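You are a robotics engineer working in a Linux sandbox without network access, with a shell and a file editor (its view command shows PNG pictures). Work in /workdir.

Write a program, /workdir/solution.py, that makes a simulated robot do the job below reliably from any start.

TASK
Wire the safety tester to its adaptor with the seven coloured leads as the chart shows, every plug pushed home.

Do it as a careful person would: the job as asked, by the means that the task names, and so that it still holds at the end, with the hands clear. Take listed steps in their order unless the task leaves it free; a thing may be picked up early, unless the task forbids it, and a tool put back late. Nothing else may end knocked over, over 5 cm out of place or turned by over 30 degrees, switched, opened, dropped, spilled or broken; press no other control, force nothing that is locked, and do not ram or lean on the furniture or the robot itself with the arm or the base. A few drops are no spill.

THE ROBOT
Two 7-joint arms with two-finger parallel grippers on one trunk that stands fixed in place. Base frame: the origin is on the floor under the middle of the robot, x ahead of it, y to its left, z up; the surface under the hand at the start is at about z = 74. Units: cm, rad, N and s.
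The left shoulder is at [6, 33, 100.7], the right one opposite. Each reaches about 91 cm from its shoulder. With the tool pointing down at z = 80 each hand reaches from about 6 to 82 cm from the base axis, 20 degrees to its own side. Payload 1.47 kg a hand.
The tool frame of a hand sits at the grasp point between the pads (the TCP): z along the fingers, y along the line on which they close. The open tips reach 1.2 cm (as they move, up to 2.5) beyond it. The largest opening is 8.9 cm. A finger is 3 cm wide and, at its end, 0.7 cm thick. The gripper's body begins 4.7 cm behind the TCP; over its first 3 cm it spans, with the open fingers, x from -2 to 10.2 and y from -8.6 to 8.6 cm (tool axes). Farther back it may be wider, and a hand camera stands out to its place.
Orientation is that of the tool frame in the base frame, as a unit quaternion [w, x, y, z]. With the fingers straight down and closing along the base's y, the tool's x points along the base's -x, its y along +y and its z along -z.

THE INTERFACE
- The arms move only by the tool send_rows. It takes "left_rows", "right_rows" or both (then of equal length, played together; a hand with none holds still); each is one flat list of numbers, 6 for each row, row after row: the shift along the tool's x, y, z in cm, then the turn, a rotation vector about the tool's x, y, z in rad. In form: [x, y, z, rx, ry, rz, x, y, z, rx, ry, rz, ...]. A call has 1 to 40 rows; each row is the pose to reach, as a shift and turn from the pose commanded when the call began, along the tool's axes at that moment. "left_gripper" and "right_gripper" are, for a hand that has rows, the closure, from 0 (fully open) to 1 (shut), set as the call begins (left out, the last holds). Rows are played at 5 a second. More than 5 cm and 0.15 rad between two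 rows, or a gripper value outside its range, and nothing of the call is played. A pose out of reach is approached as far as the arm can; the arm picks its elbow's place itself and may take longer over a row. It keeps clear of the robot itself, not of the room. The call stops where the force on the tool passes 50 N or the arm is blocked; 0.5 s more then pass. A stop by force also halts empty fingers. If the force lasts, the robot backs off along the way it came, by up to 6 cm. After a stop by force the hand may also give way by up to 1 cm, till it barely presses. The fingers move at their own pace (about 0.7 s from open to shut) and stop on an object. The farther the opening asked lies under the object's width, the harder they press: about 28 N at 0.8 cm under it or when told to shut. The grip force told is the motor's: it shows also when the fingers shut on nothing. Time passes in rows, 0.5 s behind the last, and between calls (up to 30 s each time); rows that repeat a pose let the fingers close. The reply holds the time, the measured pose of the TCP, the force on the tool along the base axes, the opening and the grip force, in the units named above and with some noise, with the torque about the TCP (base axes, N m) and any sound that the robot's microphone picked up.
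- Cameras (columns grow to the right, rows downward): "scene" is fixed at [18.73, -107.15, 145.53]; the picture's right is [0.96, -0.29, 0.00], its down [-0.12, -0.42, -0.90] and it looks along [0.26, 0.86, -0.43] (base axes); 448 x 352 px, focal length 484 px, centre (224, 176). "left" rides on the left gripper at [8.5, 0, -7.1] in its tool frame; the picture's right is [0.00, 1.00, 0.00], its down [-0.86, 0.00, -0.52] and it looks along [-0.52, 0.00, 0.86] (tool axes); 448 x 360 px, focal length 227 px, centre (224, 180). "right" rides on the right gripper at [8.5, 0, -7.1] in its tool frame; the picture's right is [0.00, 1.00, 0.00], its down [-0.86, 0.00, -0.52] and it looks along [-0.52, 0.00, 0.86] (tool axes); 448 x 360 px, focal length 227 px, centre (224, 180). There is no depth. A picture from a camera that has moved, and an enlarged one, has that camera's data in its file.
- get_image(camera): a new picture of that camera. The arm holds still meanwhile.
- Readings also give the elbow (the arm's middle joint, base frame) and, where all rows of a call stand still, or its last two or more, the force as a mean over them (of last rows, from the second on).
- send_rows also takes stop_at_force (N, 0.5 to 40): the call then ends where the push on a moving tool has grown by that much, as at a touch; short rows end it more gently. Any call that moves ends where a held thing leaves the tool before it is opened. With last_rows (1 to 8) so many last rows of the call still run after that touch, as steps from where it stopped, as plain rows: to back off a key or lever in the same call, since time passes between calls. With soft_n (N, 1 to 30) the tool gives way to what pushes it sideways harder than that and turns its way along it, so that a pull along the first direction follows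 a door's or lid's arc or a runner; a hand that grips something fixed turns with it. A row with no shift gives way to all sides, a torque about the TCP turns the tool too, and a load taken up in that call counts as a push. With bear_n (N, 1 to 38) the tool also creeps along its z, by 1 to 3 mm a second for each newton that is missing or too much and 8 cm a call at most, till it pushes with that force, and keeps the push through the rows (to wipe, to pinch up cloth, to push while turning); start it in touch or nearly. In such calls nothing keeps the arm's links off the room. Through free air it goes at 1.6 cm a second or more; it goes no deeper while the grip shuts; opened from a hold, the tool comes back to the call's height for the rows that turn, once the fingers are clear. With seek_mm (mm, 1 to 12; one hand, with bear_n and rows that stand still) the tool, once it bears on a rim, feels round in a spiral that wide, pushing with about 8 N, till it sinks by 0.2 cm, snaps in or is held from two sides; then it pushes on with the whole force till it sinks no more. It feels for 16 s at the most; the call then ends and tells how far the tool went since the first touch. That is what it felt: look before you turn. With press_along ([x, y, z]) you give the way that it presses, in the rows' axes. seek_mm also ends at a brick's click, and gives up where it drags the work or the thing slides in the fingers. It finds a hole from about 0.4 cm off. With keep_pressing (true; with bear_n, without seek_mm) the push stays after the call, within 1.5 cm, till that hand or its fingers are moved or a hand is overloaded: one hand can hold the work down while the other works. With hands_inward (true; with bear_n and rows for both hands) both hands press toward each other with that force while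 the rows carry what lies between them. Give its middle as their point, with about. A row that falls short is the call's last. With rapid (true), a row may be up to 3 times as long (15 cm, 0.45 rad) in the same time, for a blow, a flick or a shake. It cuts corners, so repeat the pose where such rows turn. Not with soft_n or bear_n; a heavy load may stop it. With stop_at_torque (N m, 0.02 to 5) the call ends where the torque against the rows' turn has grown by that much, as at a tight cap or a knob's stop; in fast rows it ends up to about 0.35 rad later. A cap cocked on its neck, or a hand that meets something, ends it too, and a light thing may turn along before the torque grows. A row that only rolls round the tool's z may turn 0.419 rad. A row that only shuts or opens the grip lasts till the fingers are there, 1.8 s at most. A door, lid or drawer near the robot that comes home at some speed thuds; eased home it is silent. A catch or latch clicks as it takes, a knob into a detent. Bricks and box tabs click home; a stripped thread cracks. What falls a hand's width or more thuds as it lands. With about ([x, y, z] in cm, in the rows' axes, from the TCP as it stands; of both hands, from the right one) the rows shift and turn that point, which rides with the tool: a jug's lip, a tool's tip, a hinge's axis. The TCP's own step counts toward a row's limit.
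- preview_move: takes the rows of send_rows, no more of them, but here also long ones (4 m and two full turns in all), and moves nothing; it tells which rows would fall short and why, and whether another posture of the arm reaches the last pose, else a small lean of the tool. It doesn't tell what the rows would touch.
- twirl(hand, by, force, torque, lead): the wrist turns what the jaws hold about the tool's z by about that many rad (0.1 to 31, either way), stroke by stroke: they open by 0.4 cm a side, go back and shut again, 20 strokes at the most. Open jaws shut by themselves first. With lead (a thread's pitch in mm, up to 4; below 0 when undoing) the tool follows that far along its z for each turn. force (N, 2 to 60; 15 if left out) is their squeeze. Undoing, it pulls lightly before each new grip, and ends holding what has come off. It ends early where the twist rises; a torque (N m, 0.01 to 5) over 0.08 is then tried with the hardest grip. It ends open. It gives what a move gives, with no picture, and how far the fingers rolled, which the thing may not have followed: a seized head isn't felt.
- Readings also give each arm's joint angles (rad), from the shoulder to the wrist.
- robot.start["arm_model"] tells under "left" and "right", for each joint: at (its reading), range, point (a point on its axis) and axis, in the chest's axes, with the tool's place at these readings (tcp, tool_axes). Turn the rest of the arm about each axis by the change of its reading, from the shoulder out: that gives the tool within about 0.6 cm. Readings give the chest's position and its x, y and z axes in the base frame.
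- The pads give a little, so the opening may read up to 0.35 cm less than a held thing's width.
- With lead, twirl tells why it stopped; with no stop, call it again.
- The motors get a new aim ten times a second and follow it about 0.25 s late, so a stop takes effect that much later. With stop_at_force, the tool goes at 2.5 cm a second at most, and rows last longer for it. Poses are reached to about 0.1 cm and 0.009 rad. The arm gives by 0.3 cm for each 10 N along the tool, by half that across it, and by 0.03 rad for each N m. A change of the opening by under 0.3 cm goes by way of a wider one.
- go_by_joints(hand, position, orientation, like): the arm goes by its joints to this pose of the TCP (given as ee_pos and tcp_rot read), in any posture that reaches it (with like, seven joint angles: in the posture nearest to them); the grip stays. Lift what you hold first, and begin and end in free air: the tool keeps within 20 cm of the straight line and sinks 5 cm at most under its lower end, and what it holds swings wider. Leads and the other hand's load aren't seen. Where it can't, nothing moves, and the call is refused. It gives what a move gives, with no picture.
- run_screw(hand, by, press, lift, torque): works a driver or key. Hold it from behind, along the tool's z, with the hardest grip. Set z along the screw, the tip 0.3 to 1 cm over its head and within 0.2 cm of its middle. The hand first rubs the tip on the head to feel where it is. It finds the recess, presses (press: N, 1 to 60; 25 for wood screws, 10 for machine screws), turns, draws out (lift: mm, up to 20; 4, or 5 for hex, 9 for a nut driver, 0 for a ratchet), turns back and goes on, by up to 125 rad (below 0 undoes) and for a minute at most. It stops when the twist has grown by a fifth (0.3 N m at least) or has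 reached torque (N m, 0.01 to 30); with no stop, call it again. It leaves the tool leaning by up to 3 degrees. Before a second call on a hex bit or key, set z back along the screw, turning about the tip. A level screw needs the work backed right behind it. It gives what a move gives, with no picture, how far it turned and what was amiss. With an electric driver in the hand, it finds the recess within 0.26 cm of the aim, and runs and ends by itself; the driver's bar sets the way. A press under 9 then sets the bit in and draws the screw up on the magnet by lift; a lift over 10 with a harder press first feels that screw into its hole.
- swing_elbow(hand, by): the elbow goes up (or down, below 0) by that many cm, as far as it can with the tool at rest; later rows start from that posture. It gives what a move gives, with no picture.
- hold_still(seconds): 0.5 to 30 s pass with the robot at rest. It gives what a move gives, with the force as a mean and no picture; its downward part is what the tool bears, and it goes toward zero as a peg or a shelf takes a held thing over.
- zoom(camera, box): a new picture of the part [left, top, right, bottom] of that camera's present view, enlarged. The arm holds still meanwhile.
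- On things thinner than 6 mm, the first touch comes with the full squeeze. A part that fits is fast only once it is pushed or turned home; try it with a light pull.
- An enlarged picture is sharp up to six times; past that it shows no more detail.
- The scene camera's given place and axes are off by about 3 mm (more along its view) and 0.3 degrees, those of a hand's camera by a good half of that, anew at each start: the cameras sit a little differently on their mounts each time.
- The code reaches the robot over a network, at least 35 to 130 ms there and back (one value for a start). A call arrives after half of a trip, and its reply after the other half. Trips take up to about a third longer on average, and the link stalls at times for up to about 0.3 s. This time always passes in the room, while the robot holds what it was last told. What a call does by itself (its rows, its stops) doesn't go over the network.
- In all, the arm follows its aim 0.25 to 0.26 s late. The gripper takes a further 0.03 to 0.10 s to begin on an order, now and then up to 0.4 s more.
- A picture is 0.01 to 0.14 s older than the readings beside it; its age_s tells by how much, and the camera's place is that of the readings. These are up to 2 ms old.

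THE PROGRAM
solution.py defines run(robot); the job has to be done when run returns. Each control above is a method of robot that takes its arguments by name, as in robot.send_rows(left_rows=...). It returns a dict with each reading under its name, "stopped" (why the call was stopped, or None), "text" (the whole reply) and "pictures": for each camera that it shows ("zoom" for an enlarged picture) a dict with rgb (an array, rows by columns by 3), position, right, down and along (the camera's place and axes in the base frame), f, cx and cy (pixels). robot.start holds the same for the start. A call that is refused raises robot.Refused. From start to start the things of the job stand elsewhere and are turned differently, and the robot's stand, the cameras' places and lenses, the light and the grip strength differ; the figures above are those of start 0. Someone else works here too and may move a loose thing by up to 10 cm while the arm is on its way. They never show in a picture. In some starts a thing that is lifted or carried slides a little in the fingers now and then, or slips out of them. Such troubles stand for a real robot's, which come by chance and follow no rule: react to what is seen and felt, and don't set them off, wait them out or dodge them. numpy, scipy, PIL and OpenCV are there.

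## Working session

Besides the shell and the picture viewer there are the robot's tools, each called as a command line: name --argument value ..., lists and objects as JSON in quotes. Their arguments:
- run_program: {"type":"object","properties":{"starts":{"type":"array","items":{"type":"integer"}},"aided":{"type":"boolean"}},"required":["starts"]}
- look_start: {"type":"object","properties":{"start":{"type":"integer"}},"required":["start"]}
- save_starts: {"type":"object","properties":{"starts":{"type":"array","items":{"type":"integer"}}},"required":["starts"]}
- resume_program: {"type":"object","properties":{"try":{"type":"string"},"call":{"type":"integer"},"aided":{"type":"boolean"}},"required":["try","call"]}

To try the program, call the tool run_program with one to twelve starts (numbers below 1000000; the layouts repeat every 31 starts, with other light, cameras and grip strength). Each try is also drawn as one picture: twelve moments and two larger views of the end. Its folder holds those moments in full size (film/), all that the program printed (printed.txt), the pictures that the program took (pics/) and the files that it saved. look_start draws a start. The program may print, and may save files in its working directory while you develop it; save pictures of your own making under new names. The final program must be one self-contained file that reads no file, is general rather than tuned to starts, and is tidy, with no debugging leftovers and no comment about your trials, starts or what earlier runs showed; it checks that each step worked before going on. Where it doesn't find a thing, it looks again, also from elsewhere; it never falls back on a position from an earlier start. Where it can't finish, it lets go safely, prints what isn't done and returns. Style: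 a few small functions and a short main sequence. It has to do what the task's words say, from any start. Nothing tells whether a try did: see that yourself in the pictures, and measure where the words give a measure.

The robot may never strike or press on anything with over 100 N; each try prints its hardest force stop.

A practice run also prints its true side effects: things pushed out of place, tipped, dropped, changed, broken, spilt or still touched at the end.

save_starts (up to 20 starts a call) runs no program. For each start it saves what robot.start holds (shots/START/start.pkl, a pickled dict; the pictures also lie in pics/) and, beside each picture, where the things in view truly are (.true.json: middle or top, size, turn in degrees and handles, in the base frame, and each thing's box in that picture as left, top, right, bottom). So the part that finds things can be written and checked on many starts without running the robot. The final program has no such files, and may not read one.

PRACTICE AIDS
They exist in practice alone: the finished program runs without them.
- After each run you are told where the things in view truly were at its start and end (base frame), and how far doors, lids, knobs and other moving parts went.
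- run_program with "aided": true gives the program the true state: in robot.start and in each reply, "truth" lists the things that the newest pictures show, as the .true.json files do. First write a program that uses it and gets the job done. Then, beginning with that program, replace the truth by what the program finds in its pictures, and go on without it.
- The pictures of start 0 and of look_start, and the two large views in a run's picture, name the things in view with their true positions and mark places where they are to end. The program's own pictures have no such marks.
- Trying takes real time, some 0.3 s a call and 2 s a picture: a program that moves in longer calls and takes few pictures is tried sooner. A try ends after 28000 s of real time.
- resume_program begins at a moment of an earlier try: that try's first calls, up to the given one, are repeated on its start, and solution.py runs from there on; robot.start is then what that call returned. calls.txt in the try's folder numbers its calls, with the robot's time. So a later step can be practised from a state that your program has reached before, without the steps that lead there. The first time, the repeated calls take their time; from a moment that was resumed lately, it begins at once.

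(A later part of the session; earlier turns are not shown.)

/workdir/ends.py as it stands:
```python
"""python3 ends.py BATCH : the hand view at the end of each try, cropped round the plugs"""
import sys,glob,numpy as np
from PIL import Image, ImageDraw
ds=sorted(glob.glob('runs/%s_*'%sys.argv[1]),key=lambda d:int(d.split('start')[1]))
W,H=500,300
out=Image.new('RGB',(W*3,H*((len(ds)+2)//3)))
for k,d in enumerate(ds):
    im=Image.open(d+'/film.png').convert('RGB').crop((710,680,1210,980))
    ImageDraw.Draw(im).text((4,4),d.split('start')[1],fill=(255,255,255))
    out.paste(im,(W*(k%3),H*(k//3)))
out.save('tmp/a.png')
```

View /workdir/tmp/a.png

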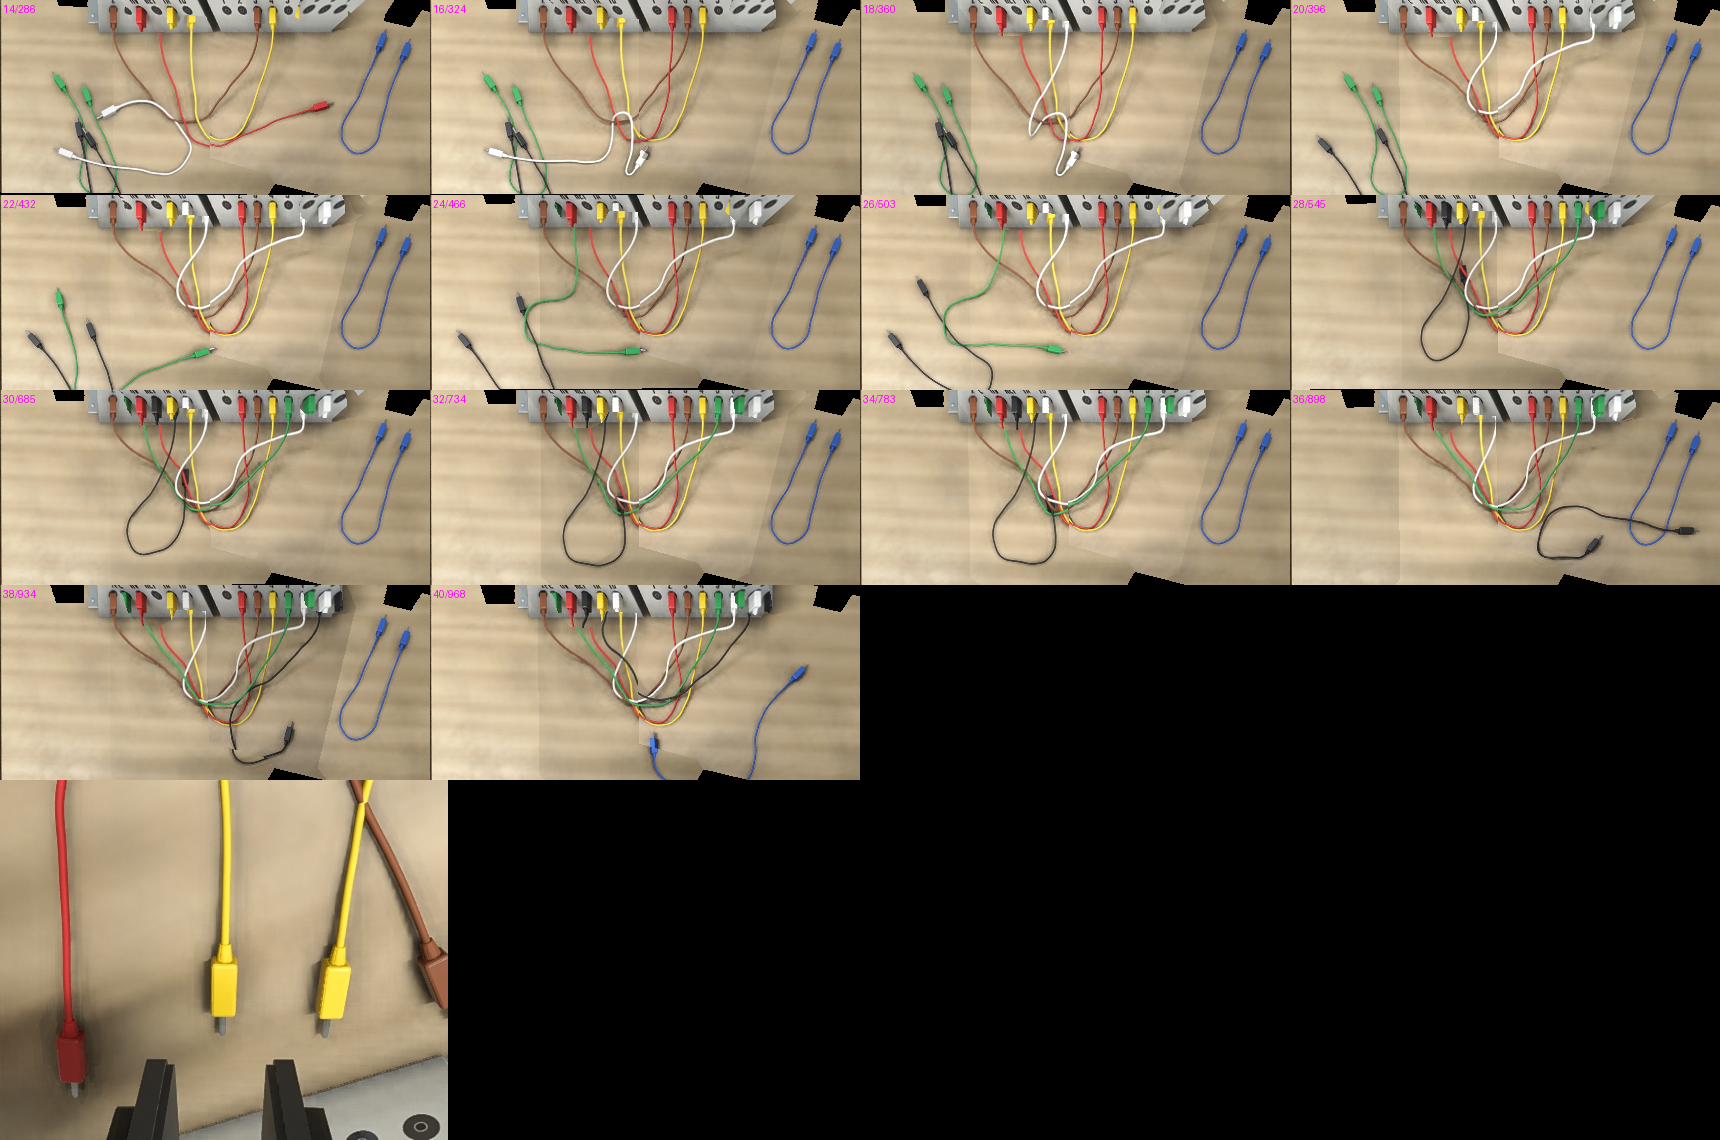

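run_program --starts '[179,180,181,182,183,184,185]'

```text
start 179: the program ran to its end; ended at 1413 s after 884 calls; force stops 0; side effects: none; picture: runs/042_start179/film.png
truly, at the start (base frame, cm): brown test lead middle [35.4, 8.6, 74.3]; brown test plug middle [48.7, 10.7, 74.6], turned -100.0 degrees; brown test plug middle [48.7, 5.4, 74.6], turned -92.0 degrees; blue test lead middle [45.2, -30.0, 74.2]; blue test plug middle [58.7, -31.2, 74.6], turned -106.0 degrees; blue test plug middle [57.3, -36.2, 74.6], turned -106.0 degrees; green test lead middle [51.0, 29.9, 74.2]; green test plug middle [63.8, 34.8, 74.6], turned -80.0 degrees; green test plug middle [64.5, 29.6, 74.6], turned -82.0 degrees; red test lead middle [34.5, -26.1, 74.3]; red test plug middle [45.6, -18.2, 74.6], turned -66.0 degrees; red test plug middle [47.8, -23.0, 74.6], turned -66.0 degrees; black test lead middle [42.3, 23.4, 74.3]; black test plug middle [55.4, 25.5, 74.6], turned -91.0 degrees; black test plug middle [55.8, 20.6, 74.6], turned -92.0 degrees; yellow test lead middle [44.4, -6.8, 74.2]
truly, at the end (base frame, cm): brown test lead middle [55.9, 4.7, 77.6]; brown test plug middle [63.6, -9.2, 78.5], turned -91.0 degrees; brown test plug middle [63.6, 20.4, 78.5], turned -90.0 degrees; blue test lead middle [51.7, 4.9, 76.5]; blue test plug middle [63.6, 17.6, 78.5], turned -90.0 degrees; blue test plug middle [63.6, -3.6, 78.5], turned -90.0 degrees; green test lead middle [52.8, -0.3, 76.2]; green test plug middle [63.6, 14.8, 78.5], turned -90.0 degrees; green test plug middle [63.6, -14.8, 78.5], turned -90.0 degrees; red test lead middle [52.0, 1.7, 76.3]; red test plug middle [63.6, 12.0, 78.5], turned -90.0 degrees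; red test plug middle [63.6, -6.4, 78.5], turned -146.0 degrees; black test lead middle [52.7, -5.3, 75.9]; black test plug middle [63.6, 9.2, 78.5], turned -90.0 degrees; black test plug middle [63.6, -20.4, 78.5], turned -90.0 degrees; yellow test lead middle [51.1, -2.9, 76.4]
All fourteen plugs are home.

start 180: the program ran to its end; ended at 1188 s after 675 calls; force stops 0; side effects: none; picture: runs/042_start180/film.png
truly, at the start (base frame, cm): brown test lead middle [40.6, -1.0, 74.3]; brown test plug middle [52.6, 5.4, 74.6], turned -72.0 degrees; brown test plug middle [54.1, 0.5, 74.6], turned -72.0 degrees; blue test lead middle [48.1, -22.3, 74.2]; blue test plug middle [61.7, -22.4, 74.6], turned -102.0 degrees; blue test plug middle [60.7, -27.5, 74.6], turned -102.0 degrees; green test lead middle [55.1, 44.9, 74.2]; green test plug middle [67.7, 40.0, 74.6], turned -124.0 degrees; green test plug middle [64.8, 35.6, 74.6], turned -124.0 degrees; red test lead middle [36.4, -9.0, 74.3]; red test plug middle [49.3, -5.6, 74.6], turned -80.0 degrees; red test plug middle [50.1, -10.6, 74.6], turned -87.0 degrees; black test lead middle [43.5, 31.4, 74.2]; black test plug middle [55.0, 38.6, 74.6], turned -69.0 degrees; black test plug middle [56.9, 33.8, 74.6], turned -69.0 degrees; yellow test lead middle [44.7, -7.4, 74.5]
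truly, at the end (base frame, cm): brown test lead middle [52.8, 10.7, 75.9]; brown test plug middle [63.6, 25.4, 78.5], turned -90.0 degrees; brown test plug middle [63.6, -4.2, 78.5], turned -72.0 degrees; blue test lead middle [51.3, 12.0, 76.1]; blue test plug middle [63.6, 22.6, 78.5], turned -90.0 degrees; blue test plug middle [63.6, 1.4, 78.5], turned -90.0 degrees; green test lead middle [52.4, 5.1, 76.6]; green test plug middle [63.6, 19.8, 78.5], turned -90.0 degrees; green test plug middle [63.6, -9.8, 78.5], turned -91.0 degrees; red test lead middle [53.4, 5.3, 77.4]; red test plug middle [63.6, 17.0, 78.5], turned -90.0 degrees; red test plug middle [63.6, -1.5, 78.5], turned -89.0 degrees; black test lead middle [52.6, 0.1, 76.4]; black test plug middle [63.6, 14.1, 78.5], turned -89.0 degrees; black test plug middle [63.6, -15.4, 78.5], turned -91.0 degrees; yellow test lead middle [51.4, 2.3, 75.8]
All fourteen plugs are home.

start 181: the program ran to its end; ended at 1008 s after 612 calls; force stops 0; side effects: none; picture: runs/042_start181/film.png
truly, at the start (base frame, cm): brown test lead middle [41.1, -17.4, 74.2]; brown test plug middle [51.4, -9.0, 74.6], turned -60.0 degrees; brown test plug middle [54.3, -13.3, 74.6], turned -70.0 degrees; blue test lead middle [52.4, -41.3, 74.4]; blue test plug middle [66.1, -44.2, 74.6], turned -128.0 degrees; blue test plug middle [62.9, -48.3, 74.6], turned -128.0 degrees; green test lead middle [40.6, 12.3, 74.2]; green test plug middle [54.2, 13.2, 74.6], turned -97.0 degrees; green test plug middle [53.5, 8.1, 74.6], turned -97.0 degrees; red test lead middle [41.9, -38.6, 74.2]; red test plug middle [52.3, -29.9, 74.6], turned -61.0 degrees; red test plug middle [54.9, -34.4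, 74.6], turned -61.0 degrees; black test lead middle [45.1, 26.5, 74.2]; black test plug middle [58.7, 27.1, 74.6], turned -98.0 degrees; black test plug middle [57.9, 22.0, 74.6], turned -98.0 degrees; yellow test lead middle [37.4, -20.9, 74.4]
truly, at the end (base frame, cm): brown test lead middle [47.7, -4.3, 75.9]; brown test plug middle [58.6, 10.4, 78.5], turned -90.0 degrees; brown test plug middle [58.6, -19.2, 78.5], turned -90.0 degrees; blue test lead middle [46.5, -4.7, 76.4]; blue test plug middle [58.6, 7.6, 78.5], turned -90.0 degrees; blue test plug middle [58.6, -13.6, 78.5], turned -90.0 degrees; green test lead middle [47.6, -9.9, 76.5]; green test plug middle [58.6, 4.8, 78.5], turned -90.0 degrees; green test plug middle [58.6, -24.8, 78.5], turned -90.0 degrees; red test lead middle [46.1, -7.0, 75.8]; red test plug middle [58.6, 2.0, 78.5], turned -90.0 degrees; red test plug middle [58.6, -16.4, 78.5], turned -90.0 degrees; black test lead middle [47.5, -15.5, 76.6]; black test plug middle [58.6, -0.8, 78.5], turned -89.0 degrees; black test plug middle [58.6, -30.4, 78.5], turned -90.0 degrees; yellow test lead middle [46.1, -13.0, 75.8]
All fourteen plugs are home.

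start 182: the program ran to its end; ended at 1004 s after 614 calls; force stops 0; side effects: none; picture: runs/042_start182/film.png
truly, at the start (base frame, cm): brown test lead middle [48.6, 7.1, 74.2]; brown test plug middle [61.3, 2.2, 74.6], turned -122.0 degrees; brown test plug middle [58.5, -2.2, 74.6], turned -122.0 degrees; blue test lead middle [50.6, -28.9, 74.2]; blue test plug middle [64.2, -29.2, 74.6], turned -102.0 degrees; blue test plug middle [63.1, -34.3, 74.6], turned -102.0 degrees; green test lead middle [51.4, 24.7, 74.2]; green test plug middle [65.0, 24.8, 74.6], turned -101.0 degrees; green test plug middle [64.1, 19.7, 74.6], turned -101.0 degrees; red test lead middle [43.1, -15.1, 74.3]; red test plug middle [55.6, -20.0, 74.6], turned -117.0 degrees; red test plug middle [53.3, -24.5, 74.6], turned -124.0 degrees; black test lead middle [48.8, 35.4, 74.2]; black test plug middle [61.9, 38.9, 74.6], turned -86.0 degrees; black test plug middle [62.3, 33.8, 74.6], turned -86.0 degrees; yellow test lead middle [48.7, -9.9, 74.3]
truly, at the end (base frame, cm): brown test lead middle [57.7, 5.7, 76.0]; brown test plug middle [68.6, 20.4, 78.5], turned -89.0 degrees; brown test plug middle [68.6, -9.2, 78.5], turned -91.0 degrees; blue test lead middle [56.7, 4.9, 76.9]; blue test plug middle [68.6, 17.5, 78.5], turned -89.0 degrees; blue test plug middle [68.6, -3.6, 78.5], turned -90.0 degrees; green test lead middle [58.1, 1.5, 76.4]; green test plug middle [68.6, 14.8, 78.5], turned -89.0 degrees; green test plug middle [68.6, -14.8, 78.5], turned -90.0 degrees; red test lead middle [57.7, 2.1, 79.2]; red test plug middle [68.6, 12.0, 78.5], turned 119.0 degrees; red test plug middle [68.6, -6.4, 78.5], turned -90.0 degrees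; black test lead middle [57.9, -4.3, 76.4]; black test plug middle [68.6, 9.2, 78.5], turned -90.0 degrees; black test plug middle [68.6, -20.4, 78.5], turned -90.0 degrees; yellow test lead middle [58.1, -0.7, 77.3]
All fourteen plugs are home.

start 183: the program ran to its end; ended at 1036 s after 624 calls; force stops 0; side effects: none; picture: runs/042_start183/film.png
truly, at the start (base frame, cm): brown test lead middle [50.2, -10.6, 74.2]; brown test plug middle [59.9, -1.1, 74.6], turned -56.0 degrees; brown test plug middle [62.7, -5.4, 74.6], turned -56.0 degrees; blue test lead middle [58.2, -44.0, 74.2]; blue test plug middle [71.3, -40.1, 74.6], turned -84.0 degrees; blue test plug middle [71.8, -45.3, 74.6], turned -84.0 degrees; green test lead middle [44.6, 19.6, 74.2]; green test plug middle [58.0, 17.1, 74.6], turned -112.0 degrees; green test plug middle [56.1, 12.2, 74.6], turned -112.0 degrees; red test lead middle [41.9, -30.7, 74.2]; red test plug middle [54.3, -26.0, 74.6], turned -80.0 degrees; red test plug middle [55.9, -31.0, 74.6], turned -89.0 degrees; black test lead middle [47.6, 29.8, 74.2]; black test plug middle [60.8, 26.6, 74.6], turned -114.0 degrees; black test plug middle [58.7, 21.9, 74.6], turned -114.0 degrees; yellow test lead middle [42.3, -19.8, 74.3]
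truly, at the end (base frame, cm): brown test lead middle [57.8, 0.7, 75.8]; brown test plug middle [68.6, 15.4, 78.5], turned -90.0 degrees; brown test plug middle [68.6, -14.2, 78.5], turned -90.0 degrees; blue test lead middle [56.2, 1.9, 76.2]; blue test plug middle [68.6, 12.5, 78.5], turned -89.0 degrees; blue test plug middle [68.6, -8.6, 78.5], turned -90.0 degrees; green test lead middle [57.6, -5.0, 76.3]; green test plug middle [68.6, 9.7, 78.5], turned -89.0 degrees; green test plug middle [68.6, -19.8, 78.5], turned -89.0 degrees; red test lead middle [56.0, -2.6, 76.2]; red test plug middle [68.6, 7.0, 78.5], turned -90.0 degrees; red test plug middle [68.6, -11.4, 78.5], turned -89.0 degrees; black test lead middle [57.6, -10.5, 76.4]; black test plug middle [68.6, 4.2, 78.5], turned -90.0 degrees; black test plug middle [68.6, -25.4, 78.5], turned -90.0 degrees; yellow test lead middle [56.1, -8.1, 75.8]
All fourteen plugs are home.

start 184: the program ran to its end; ended at 1013 s after 651 calls; force stops 0; side effects: none; picture: runs/042_start184/film.png
truly, at the start (base frame, cm): brown test lead middle [39.4, 6.7, 74.2]; brown test plug middle [52.3, 2.5, 74.6], turned -119.0 degrees; brown test plug middle [49.8, -2.0, 74.6], turned -119.0 degrees; blue test lead middle [55.1, -31.1, 74.2]; blue test plug middle [68.7, -31.2, 74.6], turned -102.0 degrees; blue test plug middle [67.6, -36.3, 74.6], turned -102.0 degrees; green test lead middle [43.0, 25.0, 74.3]; green test plug middle [56.5, 26.4, 74.6], turned -95.0 degrees; green test plug middle [56.0, 21.3, 74.6], turned -95.0 degrees; red test lead middle [35.1, -15.6, 74.2]; red test plug middle [48.2, -11.8, 74.6], turned -85.0 degrees; red test plug middle [48.7,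 -17.0, 74.6], turned -85.0 degrees; black test lead middle [51.2, 30.5, 74.2]; black test plug middle [63.0, 37.2, 74.6], turned -71.0 degrees; black test plug middle [64.7, 32.3, 74.6], turned -71.0 degrees; yellow test lead middle [46.8, -8.9, 74.3]
truly, at the end (base frame, cm): brown test lead middle [52.8, 5.7, 75.9]; brown test plug middle [63.6, 20.4, 78.5], turned -90.0 degrees; brown test plug middle [63.6, -9.2, 78.4], turned -90.0 degrees; blue test lead middle [51.3, 6.5, 76.2]; blue test plug middle [63.6, 17.5, 78.5], turned -89.0 degrees; blue test plug middle [63.6, -3.6, 78.5], turned -91.0 degrees; green test lead middle [52.7, -0.3, 76.2]; green test plug middle [63.6, 14.7, 78.5], turned -89.0 degrees; green test plug middle [63.6, -14.8, 78.5], turned -91.0 degrees; red test lead middle [51.8, 0.6, 77.2]; red test plug middle [63.6, 12.0, 78.5], turned -88.0 degrees; red test plug middle [63.6, -6.4, 78.5], turned -89.0 degrees; black test lead middle [52.6, -5.4, 76.3]; black test plug middle [63.6, 9.2, 78.5], turned -90.0 degrees; black test plug middle [63.6, -20.4, 78.5], turned -91.0 degrees; yellow test lead middle [51.2, -2.8, 75.8]
All fourteen plugs are home.

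start 185: the program ran to its end; ended at 1145 s after 646 calls; force stops 0; side effects: none; picture: runs/042_start185/film.png
truly, at the start (base frame, cm): brown test lead middle [42.4, -14.4, 74.2]; brown test plug middle [54.3, -7.9, 74.6], turned -72.0 degrees; brown test plug middle [55.9, -12.8, 74.6], turned -72.0 degrees; blue test lead middle [48.8, -49.6, 74.2]; blue test plug middle [57.5, -39.1, 74.6], turned -50.0 degrees; blue test plug middle [60.8, -43.1, 74.6], turned -50.0 degrees; green test lead middle [44.8, 5.4, 74.3]; green test plug middle [56.9, 13.0, 74.6], turned -67.0 degrees; green test plug middle [57.4, 7.9, 74.6], turned -69.0 degrees; red test lead middle [35.4, -26.2, 74.3]; red test plug middle [48.2, -27.1, 74.6], turned -96.0 degrees; red test plug middle [48.4, -31.8, 74.6], turned -103.0 degrees; black test lead middle [48.3, 19.7, 74.2]; black test plug middle [60.4, 25.9, 74.6], turned -74.0 degrees; black test plug middle [61.9, 20.9, 74.6], turned -74.0 degrees; yellow test lead middle [44.3, -26.8, 74.3]
truly, at the end (base frame, cm): brown test lead middle [52.8, -4.2, 75.9]; brown test plug middle [63.6, 10.4, 78.5], turned -89.0 degrees; brown test plug middle [63.6, -19.2, 78.5], turned -90.0 degrees; blue test lead middle [51.3, -3.4, 76.2]; blue test plug middle [63.6, 7.6, 78.5], turned -90.0 degrees; blue test plug middle [63.6, -13.6, 78.5], turned -90.0 degrees; green test lead middle [53.9, -9.5, 76.6]; green test plug middle [63.6, 4.8, 78.5], turned -90.0 degrees; green test plug middle [63.6, -24.8, 78.5], turned 88.0 degrees; red test lead middle [55.4, -5.6, 76.8]; red test plug middle [63.6, 2.0, 78.5], turned -89.0 degrees; red test plug middle [63.6, -16.4, 78.5], turned 123.0 degrees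; black test lead middle [52.7, -15.3, 76.5]; black test plug middle [63.6, -0.8, 78.5], turned -90.0 degrees; black test plug middle [63.6, -30.4, 78.5], turned -89.0 degrees; yellow test lead middle [55.2, -8.7, 76.4]
All fourteen plugs are home.
```

```bash
cd /workdir && cmp solution.py runs/042_start185/solution.py && echo "delivered file = tried file" && grep -cE "NOTE|DEV|[^_.a-z]open\(|pickle|json|truth" solution.py; grep -n "#" solution.py | grep -iE "start [0-9]|trial|earlier run|layout"; python3 ends.py 042
```

```text
delivered file = tried file
0
```

View /workdir/tmp/a.png

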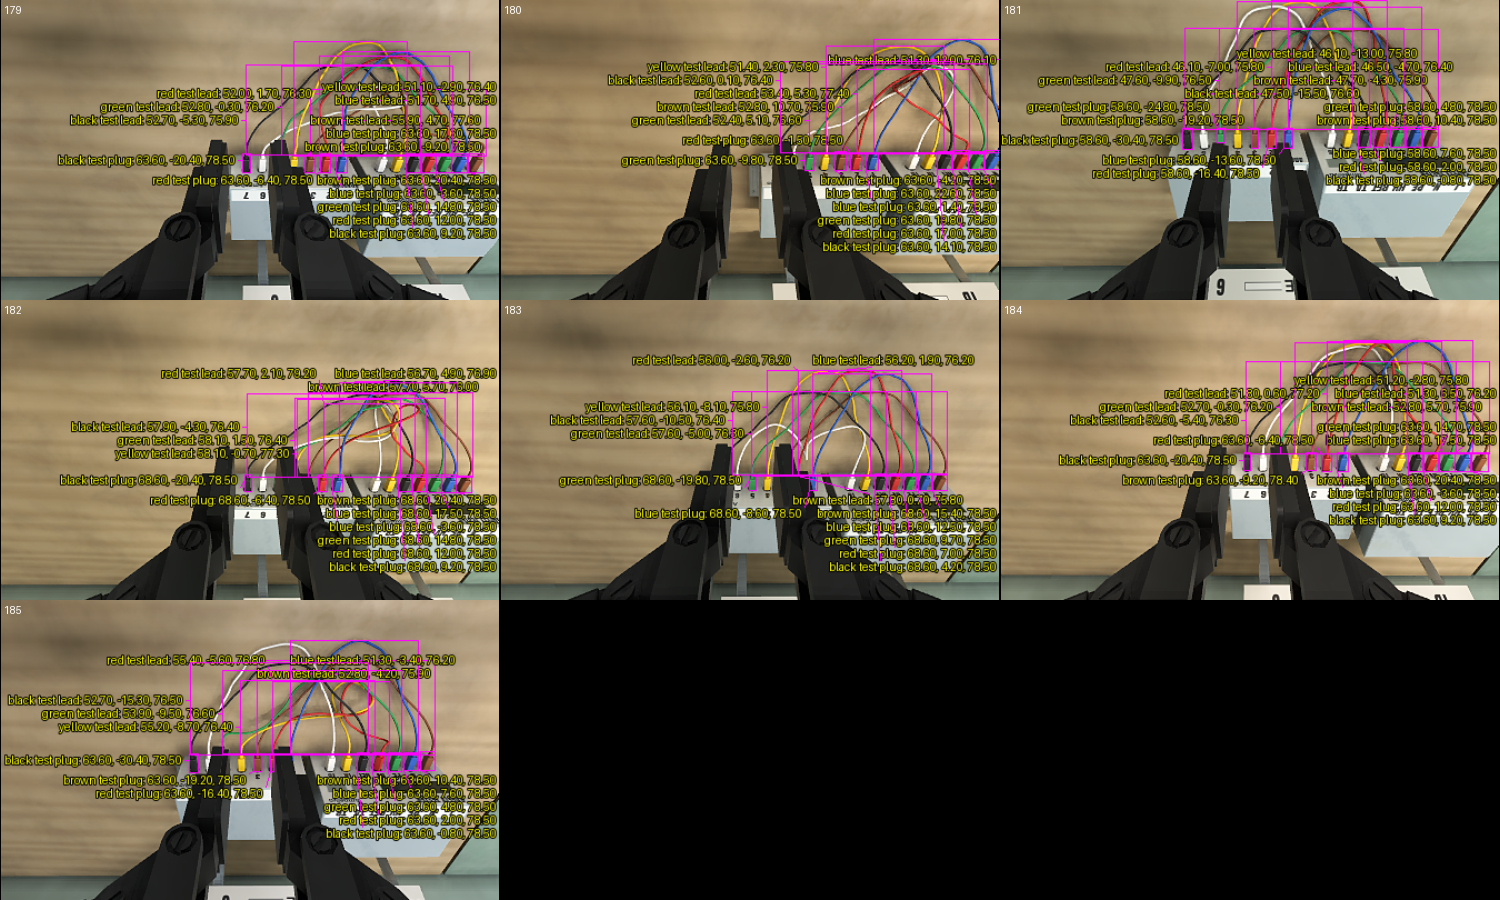

